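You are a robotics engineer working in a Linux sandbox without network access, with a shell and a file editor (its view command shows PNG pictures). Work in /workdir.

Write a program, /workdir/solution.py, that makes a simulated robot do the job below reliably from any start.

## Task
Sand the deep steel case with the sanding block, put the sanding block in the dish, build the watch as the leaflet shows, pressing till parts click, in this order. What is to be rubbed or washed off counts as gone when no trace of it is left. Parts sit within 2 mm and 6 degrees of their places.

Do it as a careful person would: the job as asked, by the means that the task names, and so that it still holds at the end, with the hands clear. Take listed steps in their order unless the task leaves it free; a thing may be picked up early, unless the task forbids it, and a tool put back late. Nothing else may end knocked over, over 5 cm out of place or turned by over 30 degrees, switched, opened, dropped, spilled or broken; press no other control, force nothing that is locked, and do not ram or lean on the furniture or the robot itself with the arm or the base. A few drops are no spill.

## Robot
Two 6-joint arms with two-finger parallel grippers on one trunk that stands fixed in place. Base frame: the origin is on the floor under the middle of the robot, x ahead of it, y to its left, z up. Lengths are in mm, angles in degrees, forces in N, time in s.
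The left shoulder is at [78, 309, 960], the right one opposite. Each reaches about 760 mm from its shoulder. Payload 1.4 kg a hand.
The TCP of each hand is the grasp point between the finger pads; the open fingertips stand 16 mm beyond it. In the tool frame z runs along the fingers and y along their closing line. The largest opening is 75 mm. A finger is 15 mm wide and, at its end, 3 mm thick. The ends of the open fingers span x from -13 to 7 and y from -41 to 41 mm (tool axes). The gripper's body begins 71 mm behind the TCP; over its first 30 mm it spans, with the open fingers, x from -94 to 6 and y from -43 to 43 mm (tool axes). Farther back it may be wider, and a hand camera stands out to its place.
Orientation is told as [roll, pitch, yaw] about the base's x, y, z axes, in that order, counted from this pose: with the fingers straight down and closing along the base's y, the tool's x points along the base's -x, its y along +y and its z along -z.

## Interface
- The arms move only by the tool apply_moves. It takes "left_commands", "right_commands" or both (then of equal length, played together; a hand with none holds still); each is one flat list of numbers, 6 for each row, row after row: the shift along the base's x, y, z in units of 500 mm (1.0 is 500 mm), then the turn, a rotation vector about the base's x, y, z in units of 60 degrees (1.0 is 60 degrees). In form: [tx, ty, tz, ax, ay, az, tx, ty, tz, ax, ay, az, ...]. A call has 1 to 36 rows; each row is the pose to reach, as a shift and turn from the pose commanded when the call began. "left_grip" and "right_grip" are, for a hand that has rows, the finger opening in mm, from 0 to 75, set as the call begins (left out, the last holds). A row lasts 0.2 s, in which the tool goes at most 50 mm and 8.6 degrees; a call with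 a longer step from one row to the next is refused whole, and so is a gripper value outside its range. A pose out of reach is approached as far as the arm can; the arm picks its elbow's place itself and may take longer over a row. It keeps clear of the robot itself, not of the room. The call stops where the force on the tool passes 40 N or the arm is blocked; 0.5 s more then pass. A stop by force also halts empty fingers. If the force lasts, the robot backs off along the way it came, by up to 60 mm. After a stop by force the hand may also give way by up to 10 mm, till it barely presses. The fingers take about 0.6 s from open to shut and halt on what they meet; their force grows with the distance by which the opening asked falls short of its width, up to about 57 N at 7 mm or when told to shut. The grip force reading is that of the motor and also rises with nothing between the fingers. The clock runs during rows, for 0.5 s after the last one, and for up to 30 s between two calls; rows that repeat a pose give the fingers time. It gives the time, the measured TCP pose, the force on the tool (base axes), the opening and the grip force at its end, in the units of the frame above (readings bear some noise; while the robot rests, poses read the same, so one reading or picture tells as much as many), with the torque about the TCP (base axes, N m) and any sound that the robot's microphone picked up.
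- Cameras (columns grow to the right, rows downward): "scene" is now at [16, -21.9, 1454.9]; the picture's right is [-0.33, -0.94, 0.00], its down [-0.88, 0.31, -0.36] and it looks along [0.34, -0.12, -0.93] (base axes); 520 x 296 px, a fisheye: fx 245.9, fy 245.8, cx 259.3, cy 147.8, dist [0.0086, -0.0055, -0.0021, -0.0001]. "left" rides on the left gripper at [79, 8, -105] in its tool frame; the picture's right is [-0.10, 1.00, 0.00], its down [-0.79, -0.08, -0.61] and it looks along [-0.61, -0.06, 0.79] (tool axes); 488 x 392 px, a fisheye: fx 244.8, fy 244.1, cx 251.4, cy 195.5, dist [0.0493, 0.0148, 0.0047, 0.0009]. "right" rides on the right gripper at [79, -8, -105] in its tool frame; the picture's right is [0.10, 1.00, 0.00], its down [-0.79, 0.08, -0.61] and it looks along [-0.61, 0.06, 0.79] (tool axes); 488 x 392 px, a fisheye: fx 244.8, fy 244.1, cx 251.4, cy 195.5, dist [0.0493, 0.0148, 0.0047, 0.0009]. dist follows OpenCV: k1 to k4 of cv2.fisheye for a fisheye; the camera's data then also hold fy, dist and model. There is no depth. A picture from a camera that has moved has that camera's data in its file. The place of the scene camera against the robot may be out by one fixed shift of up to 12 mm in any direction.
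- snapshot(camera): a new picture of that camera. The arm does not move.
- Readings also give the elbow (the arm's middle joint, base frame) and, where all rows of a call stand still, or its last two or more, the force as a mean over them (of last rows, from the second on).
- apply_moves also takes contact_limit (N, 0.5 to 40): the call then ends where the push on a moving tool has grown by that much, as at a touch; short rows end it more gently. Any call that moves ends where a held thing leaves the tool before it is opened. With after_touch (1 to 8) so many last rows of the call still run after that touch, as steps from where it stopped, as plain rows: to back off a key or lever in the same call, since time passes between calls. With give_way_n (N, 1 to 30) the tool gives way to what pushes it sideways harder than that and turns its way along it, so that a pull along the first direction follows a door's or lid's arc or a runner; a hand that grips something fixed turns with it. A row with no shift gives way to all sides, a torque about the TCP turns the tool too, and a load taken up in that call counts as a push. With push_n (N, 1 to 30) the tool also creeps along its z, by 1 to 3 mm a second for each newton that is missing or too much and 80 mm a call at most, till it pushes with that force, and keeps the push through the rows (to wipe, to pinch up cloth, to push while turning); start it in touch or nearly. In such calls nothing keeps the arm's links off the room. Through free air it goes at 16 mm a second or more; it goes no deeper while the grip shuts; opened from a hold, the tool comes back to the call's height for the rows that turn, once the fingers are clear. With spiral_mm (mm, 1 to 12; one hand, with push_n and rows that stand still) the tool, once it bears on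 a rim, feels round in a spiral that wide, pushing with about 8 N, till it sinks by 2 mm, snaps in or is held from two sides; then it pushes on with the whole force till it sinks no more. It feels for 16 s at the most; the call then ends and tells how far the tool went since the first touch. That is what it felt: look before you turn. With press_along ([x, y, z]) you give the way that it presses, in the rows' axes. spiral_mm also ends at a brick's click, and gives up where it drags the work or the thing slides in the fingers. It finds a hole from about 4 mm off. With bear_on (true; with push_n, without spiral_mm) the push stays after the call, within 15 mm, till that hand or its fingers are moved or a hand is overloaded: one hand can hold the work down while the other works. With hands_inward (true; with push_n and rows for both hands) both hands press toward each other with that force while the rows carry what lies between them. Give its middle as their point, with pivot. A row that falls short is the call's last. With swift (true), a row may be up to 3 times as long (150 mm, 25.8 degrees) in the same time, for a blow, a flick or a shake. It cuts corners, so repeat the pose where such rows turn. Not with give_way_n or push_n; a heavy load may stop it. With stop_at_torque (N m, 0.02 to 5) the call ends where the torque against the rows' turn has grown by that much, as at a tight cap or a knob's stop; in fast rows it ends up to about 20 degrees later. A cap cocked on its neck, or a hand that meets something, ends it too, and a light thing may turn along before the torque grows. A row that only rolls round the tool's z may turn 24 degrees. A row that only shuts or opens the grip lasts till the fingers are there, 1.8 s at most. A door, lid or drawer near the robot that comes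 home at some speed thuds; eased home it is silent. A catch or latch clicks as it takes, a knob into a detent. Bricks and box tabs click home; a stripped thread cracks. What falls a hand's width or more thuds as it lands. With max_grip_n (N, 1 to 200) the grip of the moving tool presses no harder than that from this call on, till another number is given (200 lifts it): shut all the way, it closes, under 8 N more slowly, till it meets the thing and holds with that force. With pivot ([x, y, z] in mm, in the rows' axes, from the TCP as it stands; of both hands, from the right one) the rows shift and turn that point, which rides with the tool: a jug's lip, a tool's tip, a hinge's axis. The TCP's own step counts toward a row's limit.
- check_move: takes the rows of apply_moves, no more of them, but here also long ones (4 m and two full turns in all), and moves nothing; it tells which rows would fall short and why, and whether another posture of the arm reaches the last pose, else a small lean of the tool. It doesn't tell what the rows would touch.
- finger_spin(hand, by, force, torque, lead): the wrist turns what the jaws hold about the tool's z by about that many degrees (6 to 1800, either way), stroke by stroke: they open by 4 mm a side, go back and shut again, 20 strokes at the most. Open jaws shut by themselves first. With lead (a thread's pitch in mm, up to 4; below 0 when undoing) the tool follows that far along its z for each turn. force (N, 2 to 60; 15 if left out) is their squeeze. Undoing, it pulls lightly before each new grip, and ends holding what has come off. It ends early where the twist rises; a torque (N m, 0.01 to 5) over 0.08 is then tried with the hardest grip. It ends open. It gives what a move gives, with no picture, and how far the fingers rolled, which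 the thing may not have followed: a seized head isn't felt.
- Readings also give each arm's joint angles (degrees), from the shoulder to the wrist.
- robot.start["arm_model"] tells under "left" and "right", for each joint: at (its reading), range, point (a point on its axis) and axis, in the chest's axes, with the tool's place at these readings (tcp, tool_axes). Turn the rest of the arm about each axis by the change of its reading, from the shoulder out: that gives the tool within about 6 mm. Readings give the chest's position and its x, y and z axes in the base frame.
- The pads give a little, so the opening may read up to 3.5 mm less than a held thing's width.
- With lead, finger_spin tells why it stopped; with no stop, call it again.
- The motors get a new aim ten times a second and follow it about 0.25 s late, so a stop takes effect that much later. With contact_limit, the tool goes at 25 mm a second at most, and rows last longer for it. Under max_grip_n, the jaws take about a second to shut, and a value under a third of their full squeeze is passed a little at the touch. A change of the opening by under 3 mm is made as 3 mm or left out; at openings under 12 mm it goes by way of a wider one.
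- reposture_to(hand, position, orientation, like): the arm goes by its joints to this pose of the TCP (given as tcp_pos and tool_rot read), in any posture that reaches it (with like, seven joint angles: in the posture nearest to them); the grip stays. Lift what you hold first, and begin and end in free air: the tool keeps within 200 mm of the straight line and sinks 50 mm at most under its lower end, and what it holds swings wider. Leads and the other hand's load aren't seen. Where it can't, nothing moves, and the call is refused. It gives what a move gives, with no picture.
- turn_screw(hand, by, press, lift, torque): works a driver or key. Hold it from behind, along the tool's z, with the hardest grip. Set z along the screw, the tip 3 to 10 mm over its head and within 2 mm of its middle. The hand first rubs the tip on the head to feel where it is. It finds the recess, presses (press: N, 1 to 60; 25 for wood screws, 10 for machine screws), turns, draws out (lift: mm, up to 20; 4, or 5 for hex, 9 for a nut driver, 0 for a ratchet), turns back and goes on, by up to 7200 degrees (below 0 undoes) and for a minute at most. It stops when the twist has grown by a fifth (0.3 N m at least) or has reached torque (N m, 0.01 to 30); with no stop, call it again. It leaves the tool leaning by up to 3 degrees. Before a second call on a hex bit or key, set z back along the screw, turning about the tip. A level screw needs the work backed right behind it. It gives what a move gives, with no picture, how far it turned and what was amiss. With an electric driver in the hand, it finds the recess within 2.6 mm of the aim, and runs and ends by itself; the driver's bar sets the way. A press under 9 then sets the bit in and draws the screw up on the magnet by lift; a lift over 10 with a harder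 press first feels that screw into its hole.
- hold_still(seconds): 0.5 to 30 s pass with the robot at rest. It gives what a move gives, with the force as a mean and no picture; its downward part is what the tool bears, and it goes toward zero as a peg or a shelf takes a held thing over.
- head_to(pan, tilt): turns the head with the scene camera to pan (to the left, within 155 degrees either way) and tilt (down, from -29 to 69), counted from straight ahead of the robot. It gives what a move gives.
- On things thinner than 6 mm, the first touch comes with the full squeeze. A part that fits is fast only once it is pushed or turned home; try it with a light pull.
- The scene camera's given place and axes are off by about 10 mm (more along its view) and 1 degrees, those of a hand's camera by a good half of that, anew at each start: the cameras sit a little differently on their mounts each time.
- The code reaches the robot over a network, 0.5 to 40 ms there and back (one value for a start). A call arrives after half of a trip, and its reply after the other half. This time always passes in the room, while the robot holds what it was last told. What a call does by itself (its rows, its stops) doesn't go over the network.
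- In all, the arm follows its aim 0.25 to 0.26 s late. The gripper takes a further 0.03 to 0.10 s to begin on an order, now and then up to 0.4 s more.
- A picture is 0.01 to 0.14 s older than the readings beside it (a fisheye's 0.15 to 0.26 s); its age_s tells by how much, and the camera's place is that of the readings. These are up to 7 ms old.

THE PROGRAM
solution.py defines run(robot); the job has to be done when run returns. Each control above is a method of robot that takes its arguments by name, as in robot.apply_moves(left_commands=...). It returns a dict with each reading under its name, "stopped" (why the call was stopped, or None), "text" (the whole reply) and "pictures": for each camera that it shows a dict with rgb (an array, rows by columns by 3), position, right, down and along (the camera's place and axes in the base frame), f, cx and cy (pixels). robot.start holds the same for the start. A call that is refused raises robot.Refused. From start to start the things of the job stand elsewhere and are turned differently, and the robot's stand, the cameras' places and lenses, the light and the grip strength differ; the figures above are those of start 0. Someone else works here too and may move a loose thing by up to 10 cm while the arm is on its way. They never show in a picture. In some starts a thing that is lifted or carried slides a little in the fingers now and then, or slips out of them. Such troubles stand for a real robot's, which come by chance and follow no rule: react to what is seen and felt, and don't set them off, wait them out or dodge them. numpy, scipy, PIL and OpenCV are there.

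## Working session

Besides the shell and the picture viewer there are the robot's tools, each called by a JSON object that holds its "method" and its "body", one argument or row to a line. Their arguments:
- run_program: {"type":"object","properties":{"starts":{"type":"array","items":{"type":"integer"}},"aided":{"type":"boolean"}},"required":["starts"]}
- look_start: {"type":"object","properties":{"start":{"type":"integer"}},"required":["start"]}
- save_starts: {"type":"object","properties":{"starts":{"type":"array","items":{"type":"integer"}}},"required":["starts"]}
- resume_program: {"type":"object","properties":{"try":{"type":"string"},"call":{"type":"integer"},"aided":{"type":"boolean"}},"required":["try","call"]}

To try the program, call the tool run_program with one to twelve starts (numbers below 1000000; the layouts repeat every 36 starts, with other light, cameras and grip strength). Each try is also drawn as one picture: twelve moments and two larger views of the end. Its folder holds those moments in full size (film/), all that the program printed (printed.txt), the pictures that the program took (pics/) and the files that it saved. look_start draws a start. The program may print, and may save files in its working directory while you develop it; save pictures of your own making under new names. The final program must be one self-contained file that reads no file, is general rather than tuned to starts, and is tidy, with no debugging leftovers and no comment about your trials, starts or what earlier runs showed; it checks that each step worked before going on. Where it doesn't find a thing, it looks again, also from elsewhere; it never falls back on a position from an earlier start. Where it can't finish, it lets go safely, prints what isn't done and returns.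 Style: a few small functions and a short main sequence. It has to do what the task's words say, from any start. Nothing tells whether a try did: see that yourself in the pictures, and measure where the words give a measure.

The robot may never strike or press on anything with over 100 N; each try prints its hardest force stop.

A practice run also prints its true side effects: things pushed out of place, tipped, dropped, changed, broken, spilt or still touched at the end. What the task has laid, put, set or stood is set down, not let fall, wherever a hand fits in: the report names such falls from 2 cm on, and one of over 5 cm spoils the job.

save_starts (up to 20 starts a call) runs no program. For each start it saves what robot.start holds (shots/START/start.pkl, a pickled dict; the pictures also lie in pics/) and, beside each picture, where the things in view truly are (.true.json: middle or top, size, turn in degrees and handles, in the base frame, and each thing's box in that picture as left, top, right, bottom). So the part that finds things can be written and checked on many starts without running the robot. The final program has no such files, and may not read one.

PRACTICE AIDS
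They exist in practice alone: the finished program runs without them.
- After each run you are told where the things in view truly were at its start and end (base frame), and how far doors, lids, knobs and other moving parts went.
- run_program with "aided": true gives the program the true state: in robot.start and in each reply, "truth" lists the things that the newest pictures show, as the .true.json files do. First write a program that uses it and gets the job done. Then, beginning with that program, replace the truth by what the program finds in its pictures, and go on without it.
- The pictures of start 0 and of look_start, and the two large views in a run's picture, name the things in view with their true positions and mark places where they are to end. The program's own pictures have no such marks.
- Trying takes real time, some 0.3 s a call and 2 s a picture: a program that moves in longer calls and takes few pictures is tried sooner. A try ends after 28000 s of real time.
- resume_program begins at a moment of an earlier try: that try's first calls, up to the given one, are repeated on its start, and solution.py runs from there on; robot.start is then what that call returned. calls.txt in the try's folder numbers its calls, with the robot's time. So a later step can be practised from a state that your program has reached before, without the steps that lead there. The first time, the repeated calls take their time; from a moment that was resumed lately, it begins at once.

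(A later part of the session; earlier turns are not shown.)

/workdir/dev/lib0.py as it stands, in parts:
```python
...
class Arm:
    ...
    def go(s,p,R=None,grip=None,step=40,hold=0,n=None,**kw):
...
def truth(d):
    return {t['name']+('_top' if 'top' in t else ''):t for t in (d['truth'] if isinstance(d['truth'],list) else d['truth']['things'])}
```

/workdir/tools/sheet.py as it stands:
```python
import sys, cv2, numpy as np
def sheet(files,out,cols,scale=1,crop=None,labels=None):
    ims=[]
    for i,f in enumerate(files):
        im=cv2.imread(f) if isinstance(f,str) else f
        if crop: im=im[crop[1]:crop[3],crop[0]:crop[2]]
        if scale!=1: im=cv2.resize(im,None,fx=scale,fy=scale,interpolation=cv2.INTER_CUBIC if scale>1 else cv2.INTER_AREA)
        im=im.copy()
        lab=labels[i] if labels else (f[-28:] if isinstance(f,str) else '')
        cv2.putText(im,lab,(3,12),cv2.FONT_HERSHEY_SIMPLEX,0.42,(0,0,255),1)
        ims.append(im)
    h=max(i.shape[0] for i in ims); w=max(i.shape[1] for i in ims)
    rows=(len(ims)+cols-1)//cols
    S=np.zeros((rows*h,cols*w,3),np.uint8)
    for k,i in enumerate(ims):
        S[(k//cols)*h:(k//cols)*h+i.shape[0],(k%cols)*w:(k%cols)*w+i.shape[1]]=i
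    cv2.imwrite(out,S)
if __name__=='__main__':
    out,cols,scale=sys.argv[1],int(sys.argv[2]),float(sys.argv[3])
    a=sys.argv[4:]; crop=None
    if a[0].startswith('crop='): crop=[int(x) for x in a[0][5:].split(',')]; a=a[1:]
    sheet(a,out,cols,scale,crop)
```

View /workdir/v/a.png

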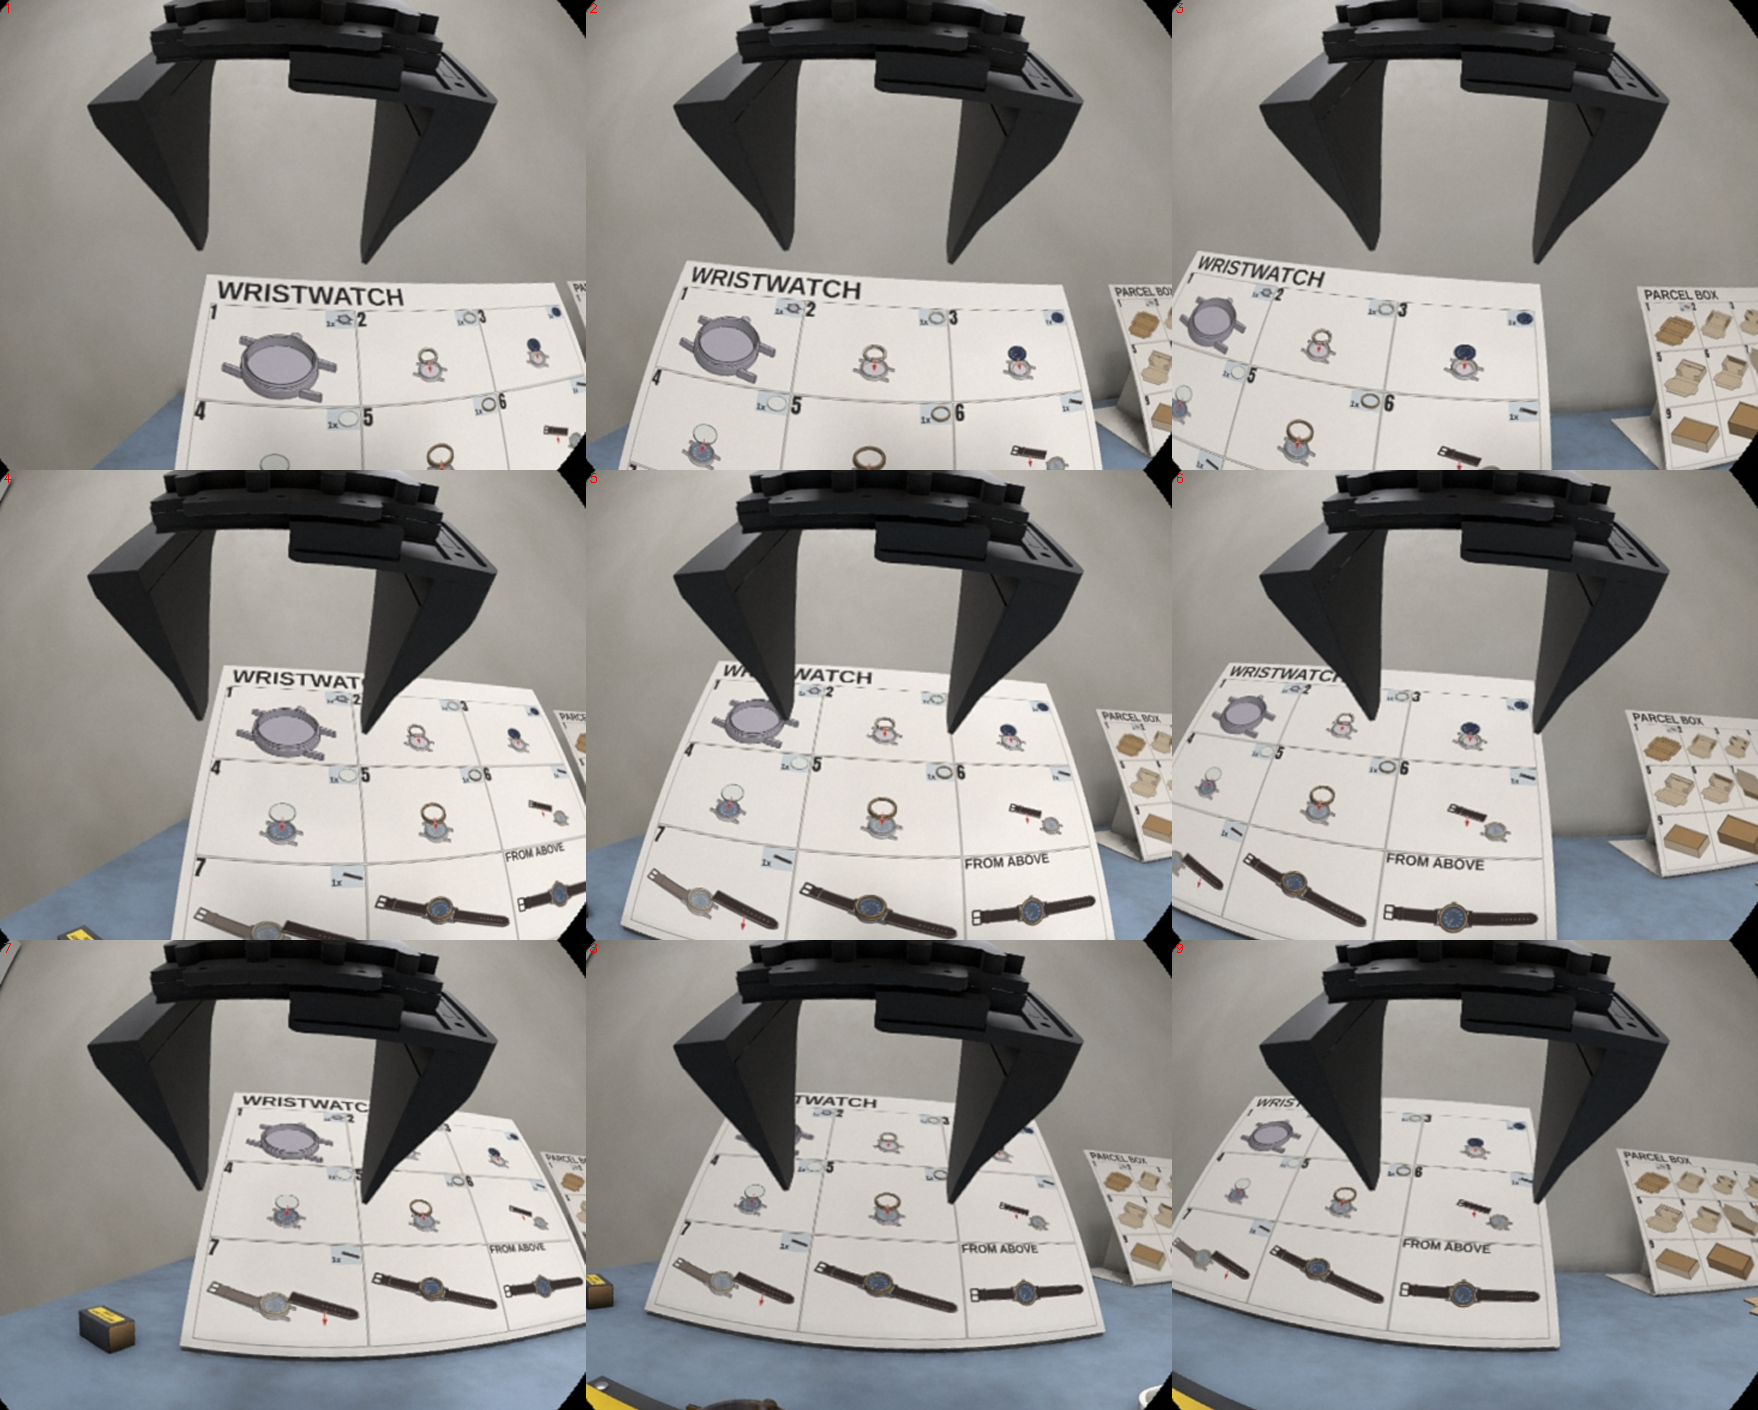

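View /workdir/v/b.png

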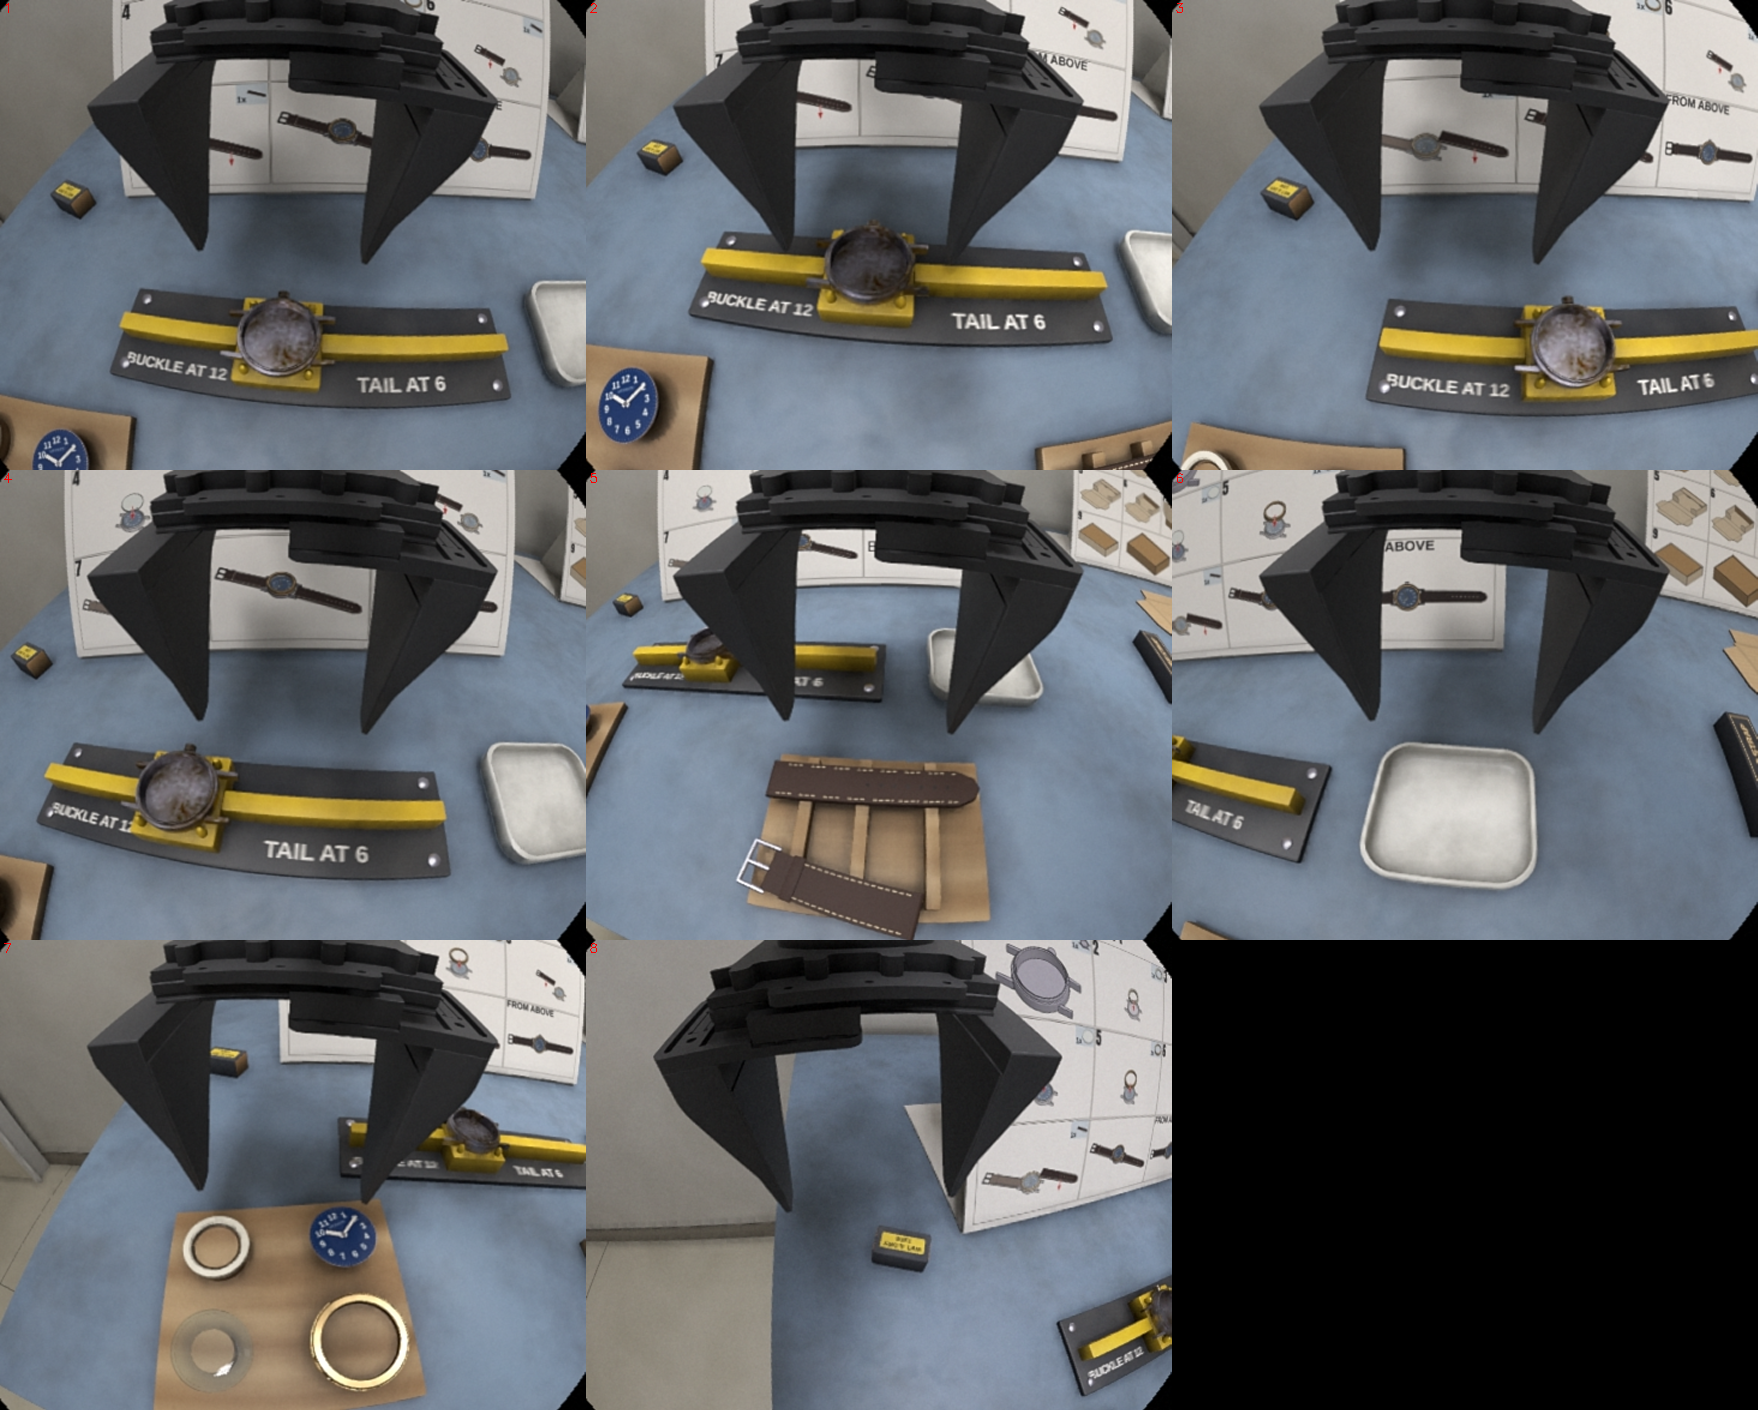

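```bash
cd /workdir; python3 - <<'E'
import sys; sys.path.insert(0,'tools')
from sheet import *
P='runs/003_start1/pics/'
def c(n,x,y,w=160,h=120,cam='right'):
    im=cv2.imread(P+f'{n:03d}_{cam}.png')[::-1,::-1]
    return im[max(0,y-h//2):y+h//2,max(0,x-w//2):x+w//2]
ims=[c(25,235,280),c(27,235,225),c(29,330,285),c(31,150,270),c(38,190,260),c(38,290,300),c(38,190,330),c(34,170,320),c(43,262,255,cam='left'),c(21,255,295),c(3,235,305),c(12,245,360)]
sheet(ims,'v/a.png',3,3.6,labels=list('123456789abc'))
E
```

```text
(no output)
```

View /workdir/v/a.png

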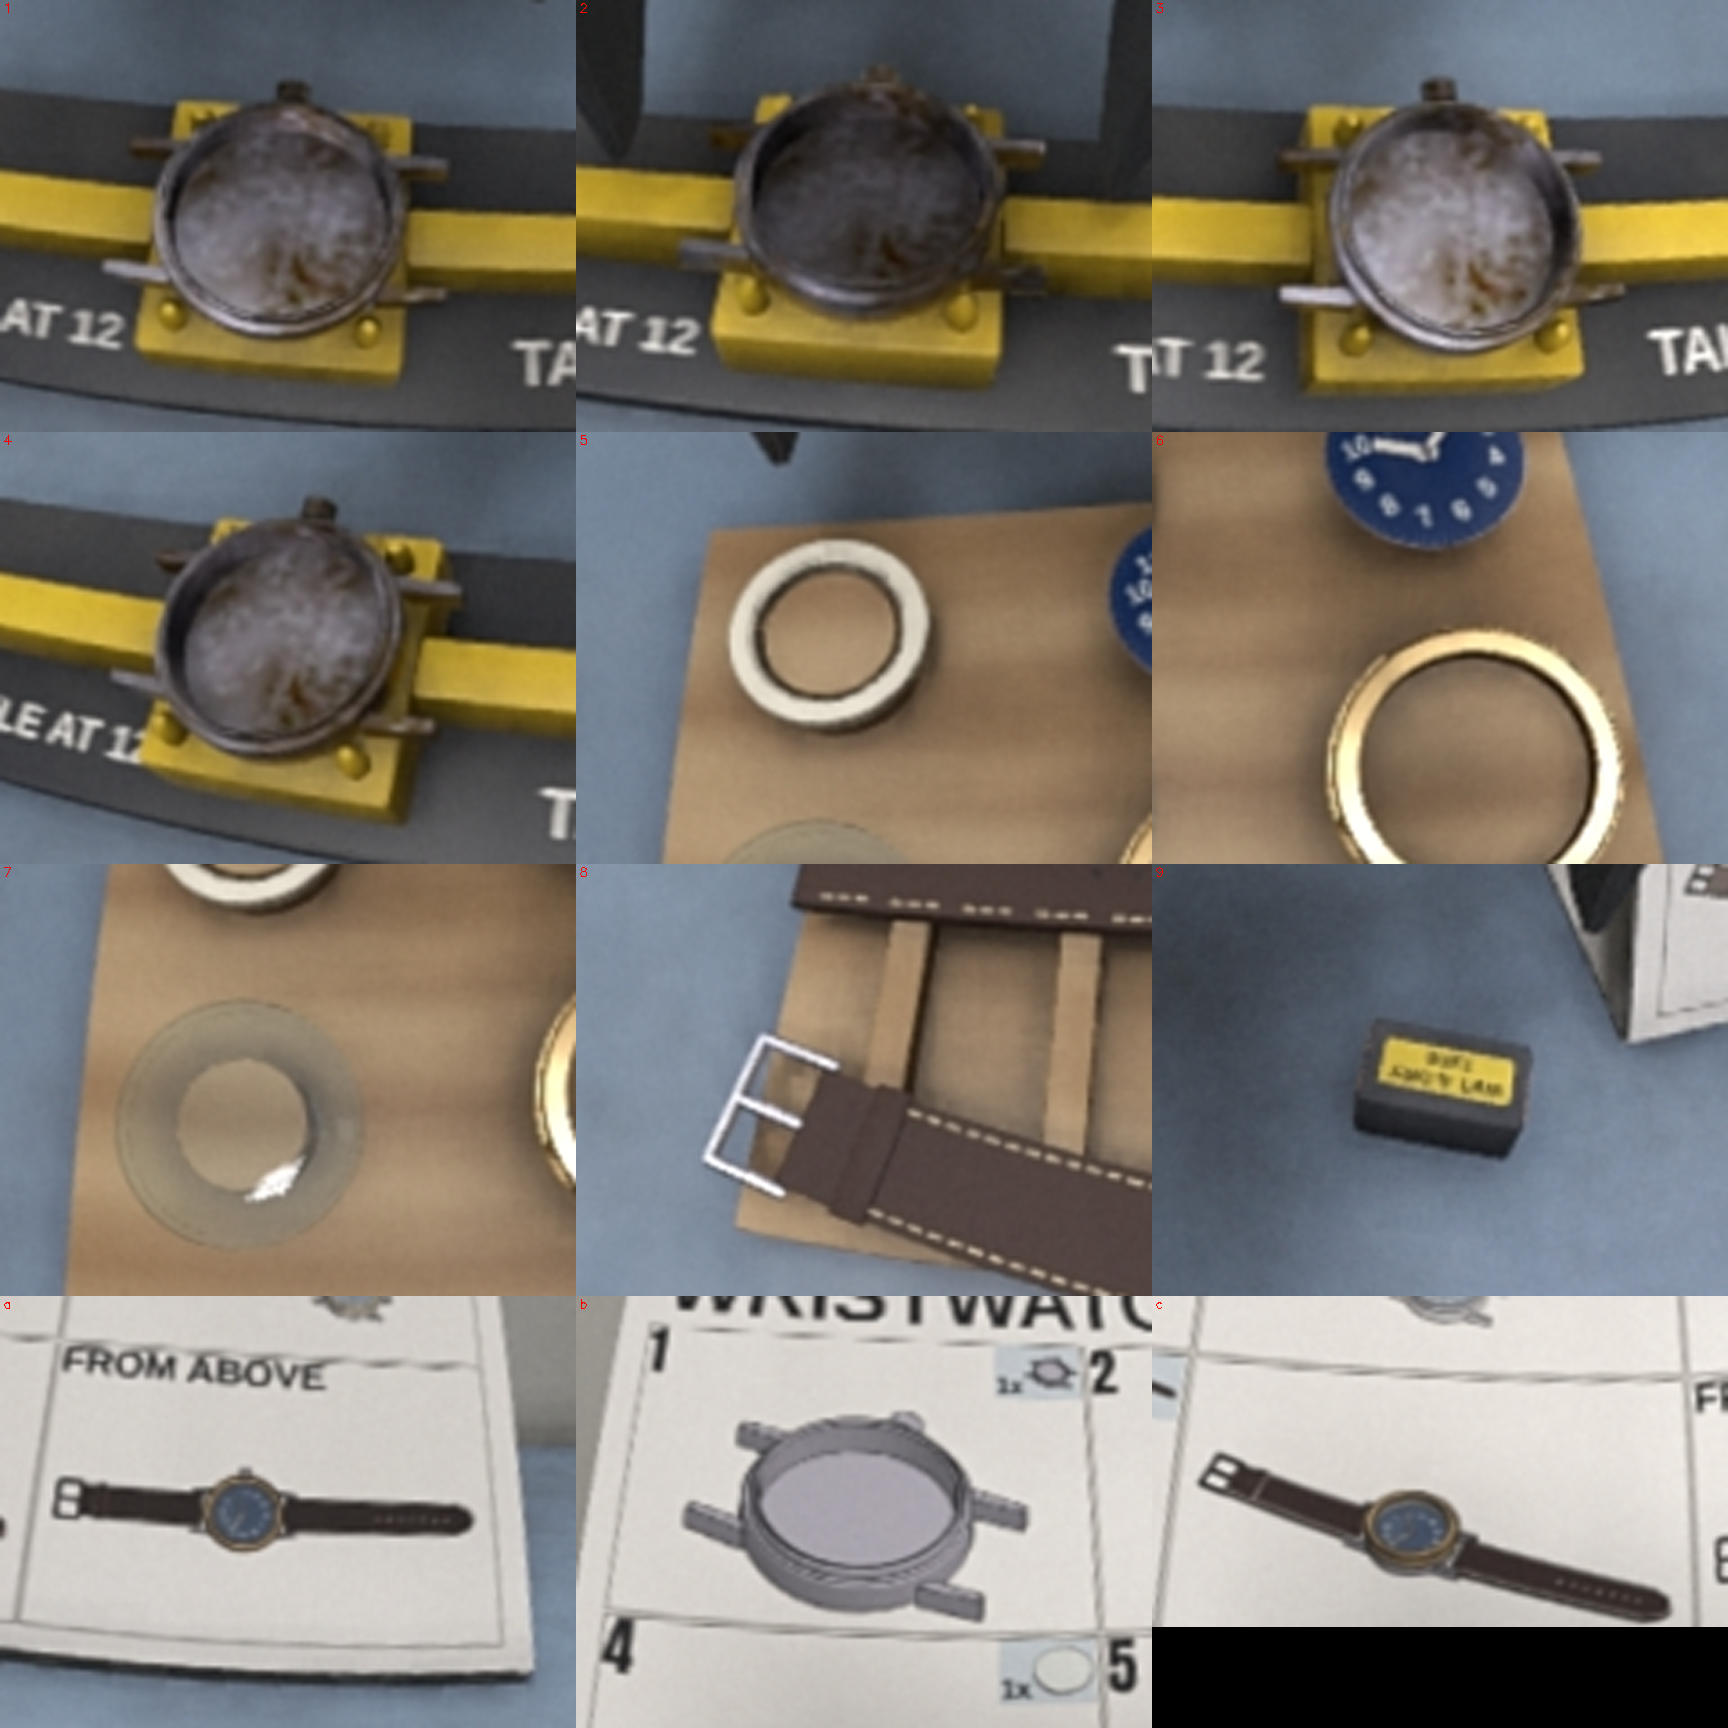

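```bash
cd /workdir
cat > dev/kin.py <<'E'
import numpy as np
from scipy.spatial.transform import Rotation as Rot
R0=np.diag([-1.,1,-1])
def tool(az,pitch): return Rot.from_euler('yz',[-pitch,az],degrees=True).as_matrix()@R0
def ik(side,p,R):
    B=np.array([60,300*side,960.])
    W=p-166.6*R[:,2]-44*R[:,0]
    a=np.arctan2(W[1]-B[1],W[0]-B[0]); e=np.array([np.cos(a),np.sin(a),0]); n=np.array([-e[1],e[0],0])
    u=R[:,2]-n*(R[:,2]@n); u/=np.linalg.norm(u)
    J=W-74*u-B-20*e
    d=np.linalg.norm(J)
    el=np.degrees(np.arctan2(J[2],J@e))
    c=np.clip((d*d+252.2**2-264**2)/(2*d*252.2),-1,1)
    fore=el-np.degrees(np.arccos(c))
    j5=fore-np.degrees(np.arctan2(u[2],u@e))-14
    ax6=np.cross(u,n)*-1
    ax6=ax6*np.sign(ax6@e) if abs(ax6@e)>1e-6 else ax6
    j7=np.degrees(np.arctan2(np.cross(ax6,-R[:,0])@-R[:,2],ax6@-R[:,0]))
    return d,j5,j7
if __name__=='__main__':
    print('pitch \\ rel az');print('    ',*[f'{a:5d}' for a in range(0,151,15)])
    for th in range(-40,45,5):
        row=[]
        for az in range(0,151,15):
            best=0
            for r in range(400,720,2):
                d,j5,j7=ik(1,np.array([60+r,300,775.]),tool(az,th))
                if d<508 and abs(j5)<86 and abs(j7)<115: best=r
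            row.append(best)
        print(f'{th:4d}',*[f'{a:5d}' for a in row])
E
python3 dev/kin.py; python3 - <<'E'
import json
import numpy as np
for s in range(36):
    d={}
    for c in ['scene','right','left']:
        for t in json.load(open(f'/workdir/shots/{s}/pics/000_{c}.true.json'))['things']:
            if 'centre' in t: d[t['name']]=t
    def r(n):
        if n not in d: return '  -/  -'
        p=np.array(d[n]['centre'][:2]); return f"{np.linalg.norm(p-[60,300]):3.0f}/{np.linalg.norm(p-[60,-300]):3.0f}"
    print(f'{s:2d}',*[n[:4]+' '+r(n) for n in ['deep steel case','movement ring','dial movement','domed watch glass','fluted bezel','sanding block','dish','buckle strap','tail strap']])
E
```

```text
pitch \ rel az
         0    15    30    45    60    75    90   105   120   135   150
 -40     0     0     0     0     0   440   490   546   602     0     0
 -35     0     0     0     0   408   452   496   546   596     0     0
 -30     0     0     0     0   426   462   502   546   590     0     0
 -25     0     0     0   412   440   472   508   546   584     0     0
 -20     0   402   414   432   454   480   512   546   578     0     0
 -15   420   424   432   446   466   488   516   544   570     0     0
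 -10   440   442   450   462   478   496   518   540   562     0     0
  -5   460   462   468   476   490   504   520   538   554     0     0
   0   480   482   486   492   500   510   522   534   456     0     0
   5   500   502   504   508   512   518   524   530     0     0     0
  10   522   522   522   522   522   524   524   524     0     0     0
  15   544   542   540   538   534   528   524   518     0     0     0
  20   564   564   560   552   544   534   522   512     0     0     0
  25   586   584   578   568   554   538   520   504     0     0     0
  30   608   604   596   582   564   542   518   496     0     0     0
  35   628   624   614   596   572   544   516     0     0     0     0
  40   648   644   630   610   582   548   512     0     0     0     0
 0 deep 650/550 move 511/630 dial 525/574 dome 455/600 flut 472/541 sand 574/474 dish 813/521 buck 637/453 tail 711/403
 1 deep 539/414 move 342/457 dial 398/409 dome 310/420 flut 370/367 sand 508/638 dish 726/371 buck 565/211 tail 602/260
 2 deep 551/551 move 384/610 dial 417/562 dome 333/573 flut 371/520 sand 496/636 dish 705/476 buck 440/393 tail 666/371
 3 deep 570/620 move 505/765 dial 516/716 dome   -/  - flut 461/676 sand 488/538 dish 688/525 buck 665/396 tail 602/424
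 4 deep 611/503 move 420/577 dial 449/524 dome 368/543 flut 401/487 sand 578/312 dish 782/471 buck 658/295 tail 708/368
 5 deep 504/440 move 371/580 dial 415/539 dome 327/539 flut 376/494 sand 439/393 dish 657/364 buck 432/282 tail 530/285
 6 deep 414/539 move 341/706 dial 306/637 dome 297/712 flut 256/642 sand 374/472 dish 563/409 buck 420/282 tail 471/335
 7 deep 611/503 move 438/491 dial 483/445 dome 394/452 flut 443/402 sand 617/389 dish 782/471 buck 685/280 tail 718/380
 8 deep 541/482 move 361/621 dial 386/566 dome 307/590 flut 337/532 sand 443/350 dish 690/407 buck 489/398 tail 625/299
 9 deep 482/541 move 338/704 dial 359/655 dome 284/667 flut 310/615 sand 339/547 dish 634/438 buck 619/381 tail 475/381
10 deep 541/482 move 346/600 dial 401/574 dome 311/549 flut 372/521 sand 455/390 dish 712/421 buck 487/333 tail 560/363
11 deep 580/525 move 496/707 dial 515/660 dome 441/669 flut 462/619 sand 665/551 dish 743/471 buck 590/322 tail 639/350
12 deep 510/510 move 435/670 dial 445/611 dome 380/643 flut 390/581 sand 430/371 dish 672/427 buck 496/298 tail 544/336
13 deep 541/482 move 385/643 dial 422/602 dome 336/600 flut 378/556 sand 479/354 dish 699/417 buck 727/360 tail 645/316
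14 deep 510/510 move 330/602 dial 356/544 dome 277/574 flut 306/513 sand 416/410 dish 672/427 buck 564/416 tail 586/322
15 deep 482/541 move 427/702 dial 435/645 dome 371/672 flut 381/613 sand 423/377 dish 634/438 buck 409/459 tail 591/328
16 deep 541/482 move 439/657 dial 489/635 dome 399/605 flut 453/582 sand 283/554 dish 712/421 buck 678/245 tail 589/351
17 deep 593/593 move 466/708 dial 516/692 dome 427/654 flut 479/637 sand 518/566 dish 739/525 buck 533/479 tail 676/411
18 deep 541/482 move 386/534 dial 399/467 dome 330/521 flut 344/453 sand 518/334 dish 712/421 buck 596/249 tail 670/310
19 deep 620/570 move 475/677 dial 479/617 dome 418/652 flut 422/589 sand 448/435 dish 775/521 buck 524/510 tail 624/412
20 deep 482/541 move 354/670 dial 323/601 dome 308/678 flut 271/609 sand 422/418 dish 640/415 buck 596/457 tail 566/334
21 deep 510/510 move 319/631 dial 362/592 dome 274/588 flut 323/546 sand 636/450 dish 378/450 buck 572/373 tail 710/412
22 deep 570/620 move 443/693 dial 454/638 dome 387/661 flut 400/603 sand 507/545 dish 704/535 buck 551/383 tail 581/458
23 deep 510/510 move 446/711 dial 444/649 dome 391/688 flut 387/624 sand 379/406 dish 681/462 buck 665/447 tail 545/364
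24 deep 458/574 move 356/699 dial 326/629 dome 308/701 flut 274/631 sand 343/506 dish 598/455 buck 547/287 tail 434/397
25 deep 551/551 move 382/668 dial 378/602 dome 328/654 flut 321/586 sand 526/449 dish 705/476 buck 435/390 tail 590/372
26 deep 482/541 move 356/675 dial 364/614 dome 300/649 flut 310/586 sand 485/422 dish 634/438 buck 407/372 tail 555/339
27 deep 570/620 move 425/721 dial 424/661 dome 369/697 flut 369/633 sand 448/547 dish 704/535 buck 528/461 tail 604/423
28 deep 580/525 move 419/622 dial 464/589 dome 375/574 flut 425/538 sand 468/411 dish 743/471 buck 557/377 tail 647/352
29 deep 482/541 move 402/723 dial 418/673 dome 347/687 flut 365/634 sand 392/467 dish 634/438 buck 588/436 tail 520/327
30 deep 580/525 move 400/593 dial 425/537 dome 347/563 flut 374/504 sand 498/709 dish 743/471 buck 493/469 tail 596/388
31 deep 414/539 move 309/694 dial 311/632 dome 253/672 flut 255/607 sand 268/526 dish 538/420 buck 339/385 tail 418/391
32 deep 539/414 move 372/552 dial 424/518 dome 335/506 flut 393/469 sand 465/291 dish 726/371 buck 716/186 tail 679/258
33 deep 440/504 move 307/602 dial 326/541 dome 252/581 flut 276/517 sand 390/363 dish 602/391 buck 549/356 tail 526/287
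34 deep 541/482 move 374/576 dial 406/523 dome 323/543 flut 360/486 sand 480/412 dish 712/421 buck 709/317 tail 562/323
35 deep 503/611 move 509/809 dial 491/746 dome 456/789 flut 437/723 sand 449/516 dish 634/502 buck 453/341 tail 585/377
```

```bash
cd /workdir; cat >> dev/lib0.py <<'E'
def tool(az,pitch): return Rot.from_euler('yz',[-pitch,az],degrees=True).as_matrix()@R0
LOG=[]
def shot(robot,arm,tag,st):
    import time
    robot.hold_still(seconds=0.5)
    d=robot.snapshot(camera=arm.side)
    h=robot.hold_still(seconds=0.5); st['last']=h
    LOG.append(dict(tag=tag,side=arm.side,pic=d['pictures'][arm.side],truth=d.get('truth'),read={k:v for k,v in h.items() if k not in('pictures','text','truth')}))
    return d
def save():
    pickle.dump(LOG,open('log.pkl','wb'))
def aim(arm,target,az,pitch,dist,up=0,side=0,**kw):
    R=tool(az,pitch)
    cam=np.array([79,0,-105.]); d=np.array([-0.61,0,0.79]); dn=np.array([-0.79,0,-0.61])
    v=d*np.cos(np.radians(up))-dn*np.sin(np.radians(up))
    p=np.array(target)-R@(cam+v*dist+[0,side,0])
    return arm.go(p,R,**kw)
E
cat > dev/e2.py <<'E'
def run(robot):
    st={'last':robot.start}
    L=Arm(robot,'left',st); R=Arm(robot,'right',st)
    T=truth(robot.start)
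    c=np.array(T['deep steel case']['centre']); b=np.array(T['watch parts board']['centre'])
    R.go([300,-350,980],tool(0,0))
    L.go([350,250,950],tool(0,0))
    for g in (75,60,45,30,15,0,75):
        L.go(L.cp,grip=g,hold=4); shot(robot,L,f'grip{g}',st)
    for az,pitch,dist,up in ((0,0,230,15),(0,0,160,15),(0,-10,150,25),(-45,0,160,15),(-90,0,170,15),(-120,0,170,15),(-90,0,240,15),(45,0,160,15),(70,0,170,15),(0,20,170,15),(-30,35,180,10),(0,45,150,15),(-60,35,190,10),(30,35,190,10)):
        L.go(L.cp+[0,0,30])
        aim(L,c,az,pitch,dist,up); shot(robot,L,'case',st)
    for off,az,pitch,dist,up in (([0,70,0],0,0,150,18),([0,-80,0],0,0,150,18),([0,70,0],-90,10,170,15),([0,-80,0],-90,10,170,15)):
        L.go(L.cp+[0,0,30])
        aim(L,c+off,az,pitch,dist,up); shot(robot,L,'case',st)
    L.go(L.cp+[0,0,60])
    for az,pitch,dist,up in ((0,0,230,15),(0,0,170,20),(-45,0,175,20),(-90,0,175,20),(45,0,175,20),(90,0,175,20),(0,35,190,12),(60,35,190,12),(-60,35,190,12),(0,45,170,15)):
        L.go(L.cp+[0,0,30])
        aim(L,b+[0,0,10],az,pitch,dist,up); shot(robot,L,'board',st)
    L.go(L.cp+[0,0,60])
    k=np.array(T['sanding block']['centre'])
    for az,pitch,dist,up in ((0,0,170,15),(-70,0,170,15),(-30,30,170,15)):
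        aim(L,k,az,pitch,dist,up); shot(robot,L,'block',st)
    L.go([400,120,930],tool(0,0))
    for az,pitch,dist,up in ((90,55,150,15),(40,55,150,15)):
        aim(R,[400,120,930],az,pitch,dist+60,up+8); shot(robot,R,'fingers',st)
    L.go([400,120,930],tool(0,0),grip=0,hold=4)
    for az,pitch,dist,up in ((40,55,150,15),(90,55,150,15),(90,55,260,5)):
        aim(R,[400,120,930],az,pitch,dist+60,up+8); shot(robot,R,'fingers',st)
    L.go([350,350,980],tool(0,0),grip=75)
    R.go([350,-150,950],tool(20,0))
    for n in ('strap rest','buckle strap','dish'):
        for az,pitch,dist,up in ((0,0,190,15),(70,0,190,15),(-50,0,190,15),(20,35,190,12)):
            R.go(R.cp+[0,0,30])
            aim(R,T[n]['centre'],az,pitch,dist,up); shot(robot,R,n,st)
    R.go([350,-200,950],tool(20,0))
    for g in (75,60,45,30,15,0,75):
        R.go(R.cp,grip=g,hold=4); shot(robot,R,f'grip{g}',st)
    save()
E
cat dev/lib0.py dev/e2.py > solution.py
```

```text
(no output)
```

{"method": "run_program", "body": {
  "starts": [24],
  "aided": true
}}

```text
start 24: the program ran to its end; ended at 300 s after 297 calls; force stops 0; side effects: none; picture: runs/004_start24/film.png
truly, at the start (base frame, mm): sanding block middle [349.0, 115.0, 751.0], turned -127.0 degrees; deep steel case middle [472.0, 100.0, 768.0], turned -90.0 degrees; dish top [480.0, -125.0, 744.0], turned -90.0 degrees; movement ring middle [416.0, 302.0, 759.0], turned -120.0 degrees; dial movement middle [381.0, 241.0, 760.0], turned 170.0 degrees; domed watch glass middle [367.0, 330.0, 759.0], turned -120.0 degrees; fluted bezel middle [332.0, 269.0, 760.0], turned -120.0 degrees; buckle strap middle [321.0, -181.0, 742.0], turned 14.0 degrees; tail strap middle [347.0, -25.0, 759.0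], turned -92.0 degrees; strap rest middle [325.0, -25.0, 748.0], turned -92.0 degrees; watch parts board middle [374.0, 285.0, 749.0], turned -120.0 degrees; dish middle [480.0, -125.0, 747.0], turned -90.0 degrees; watch leaflet middle [655.0, 77.0, 873.0], turned -94.0 degrees; red tin middle [390.0, -345.0, 752.0], turned -80.0 degrees
truly, at the end (base frame, mm): sanding block middle [345.0, 104.0, 751.0], turned -134.0 degrees; deep steel case middle [472.0, 100.0, 768.0], turned -90.0 degrees; dish top [480.0, -125.0, 744.0], turned -90.0 degrees; movement ring middle [416.0, 302.0, 759.0], turned -120.0 degrees; dial movement middle [381.0, 241.0, 760.0], turned 170.0 degrees; domed watch glass middle [367.0, 330.0, 759.0], turned -120.0 degrees; fluted bezel middle [332.0, 269.0, 760.0], turned -120.0 degrees; buckle strap middle [321.0, -181.0, 742.0], turned 14.0 degrees; tail strap middle [347.0, -25.0, 759.0], turned -92.0 degrees; watch parts board middle [374.0, 285.0, 749.0], turned -120.0 degrees; red tin middle [390.0, -345.0, 752.0], turned -80.0 degrees; dish middle [480.0, -125.0, 747.0], turned -90.0 degrees; strap rest middle [325.0, -25.0, 748.0], turned -92.0 degrees; strap carton middle [510.0, -350.0, 749.0], turned -6.0 degrees; parcel box left front ear middle [369.0, -442.0, 741.0], turned to -0.0 degrees (shut 90.0, open 0.0); parcel box left side middle [461.0, -442.0, 741.0], turned to 0.0 degrees (shut 90.0, open 0.0)
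truly, parts that move: parcel box left front ear turns from 90 (shut) to 0 (open) degrees: -0 at the start, -0 to -0 on the way, -0 at the end; parcel box left side turns from 90 (shut) to 0 (open) degrees: 0 at the start, 0 to 0 on the way, 0 at the end; parcel box inner wall turns from 90 (shut) to 0 (open) degrees: 0 at the start, 0 to 0 on the way, 0 at the end; parcel box wall top turns from 90 (shut) to 0 (open) degrees: -0 at the start, -0 to -0 on the way, -0 at the end; parcel box front wall turns from 90 (shut) to 0 (open) degrees: -0 at the start, -0 to -0 on the way, -0 at the end; parcel box left back ear turns from 90 (shut) to 0 (open) degrees: 0 at the start, 0 to 0 on the way, 0 at the end
 w 74.9 0.0 None t 234.2 
right go [ 323.  -175.5  812. ] err [7.6 0.7 8. ] [ -6.6  -1.6 -13.1] F [3.4, 1.9, -1.4] w 74.9 0.0 None t 236.8 
right go [ 323.  -175.5  842. ] err [7.2 1.7 8.8] [ -6.6  -1.7 -12.9] F [0.2, -1.0, -1.3] w 74.9 0.0 None t 239.5 
right go [ 324.8 -185.5  812. ] err [7.5 2.2 8.4] [  1.6   7.  -12.4] F [5.3, 0.7, -1.9] w 74.9 0.1 None t 243.2 
right go [ 324.8 -185.5  842. ] err [7.7 1.3 7.7] [  1.8   6.7 -12.5] F [0.0, -0.5, -1.8] w 74.9 0.1 None t 246.0 
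right go [ 283.  -194.8  794.2] err [10.1  1.6 10.8] [  1.9   8.4 -15.7] F [1.3, 0.3, -1.4] w 74.9 0.2 None t 248.7 
right go [ 283.  -194.8  824.2] err [ 8.5  2.3 10.5] [  1.9   8.4 -15.3] F [1.1, -0.9, -1.8] w 74.9 0.1 None t 251.4 
right go [ 485.9 -125.   817. ] err [17.1  5.1  8. ] [ -2.3   0.7 -14.4] F [-10.6, -4.4, -1.4] w 74.9 0.1 None t 253.2 
right go [ 485.9 -125.   847. ] err [ 36.9  12.1 -14.6] [  0.1  -4.1 -14.5] F [-6.8, -1.5, -2.9] w 74.9 0.1 None t 255.9 
right go [ 482.  -119.5  817. ] err [ -2.3  -2.  -12.1] [ -6.1  -2.1 -14.9] F [8.6, 4.0, -0.6] w 74.9 0.0 None t 258.5 
right go [ 482.  -119.5  847. ] err [ -2.1  -1.7 -13.5] [ -6.1  -2.  -14.7] F [4.9, 3.3, -0.6] w 74.9 0.1 None t 261.4 
right go [ 483.8 -129.5  817. ] err [ -4.8  -1.  -13.4] [  0.9   6.6 -14.3] F [8.4, 2.6, -1.0] w 74.9 0.0 None t 265.2 
right go [ 483.8 -129.5  847. ] err [ -4.1  -0.7 -12.8] [  1.    6.5 -14.4] F [-0.8, -0.1, -1.5] w 74.9 0.1 None t 267.9 
right go [ 442.  -138.8  799.2] err [ -2.8  -2.3 -12.1] [  2.6   6.3 -14.5] F [3.9, 2.5, -1.1] w 74.9 0.1 None t 270.6 
right go [ 350 -200  950] err [ -6.5  -2.5 -14.3] [ -5.7   3.2 -14.5] F [4.3, 1.6, 1.0] w 74.9 0.0 None t 274.2 
right go [ 350. -200.  950.] err [ -6.3  -2.7 -14.4] [ -5.6   3.3 -14.5] F [0.6, 0.5, -0.8] w 74.9 0.1 None t 275.7 
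right go [ 350. -200.  950.] err [ -5.8  -2.7 -12.8] [ -5.6   3.3 -14.5] F [-1.1, -0.8, -0.9] w 60.1 0.0 None t 279.2 
right go [ 350. -200.  950.] err [ -5.9  -2.4 -12.7] [ -5.6   3.3 -14.5] F [-0.9, -0.1, 0.0] w 45.0 0.0 None t 283.0 
right go [ 350. -200.  950.] err [ -5.8  -2.5 -12.7] [ -5.6   3.3 -14.5] F [0.9, -0.1, 0.0] w 29.9 0.0 None t 286.7 
right go [ 350. -200.  950.] err [ -5.8  -2.6 -12.7] [ -5.6   3.3 -14.5] F [0.0, -0.2, -0.1] w 15.1 0.0 None t 290.4 
right go [ 350. -200.  950.] err [ -5.8  -2.6 -12.7] [ -5.6   3.3 -14.5] F [0.2, -0.1, -0.2] w 0.0 40.9 None t 294.2 
right go [ 350. -200.  950.] err [ -5.8  -2.6 -12.7] [ -5.6   3.3 -14.5] F [1.4, 0.4, -0.1] w 74.9 0.1 None t 298.1
```

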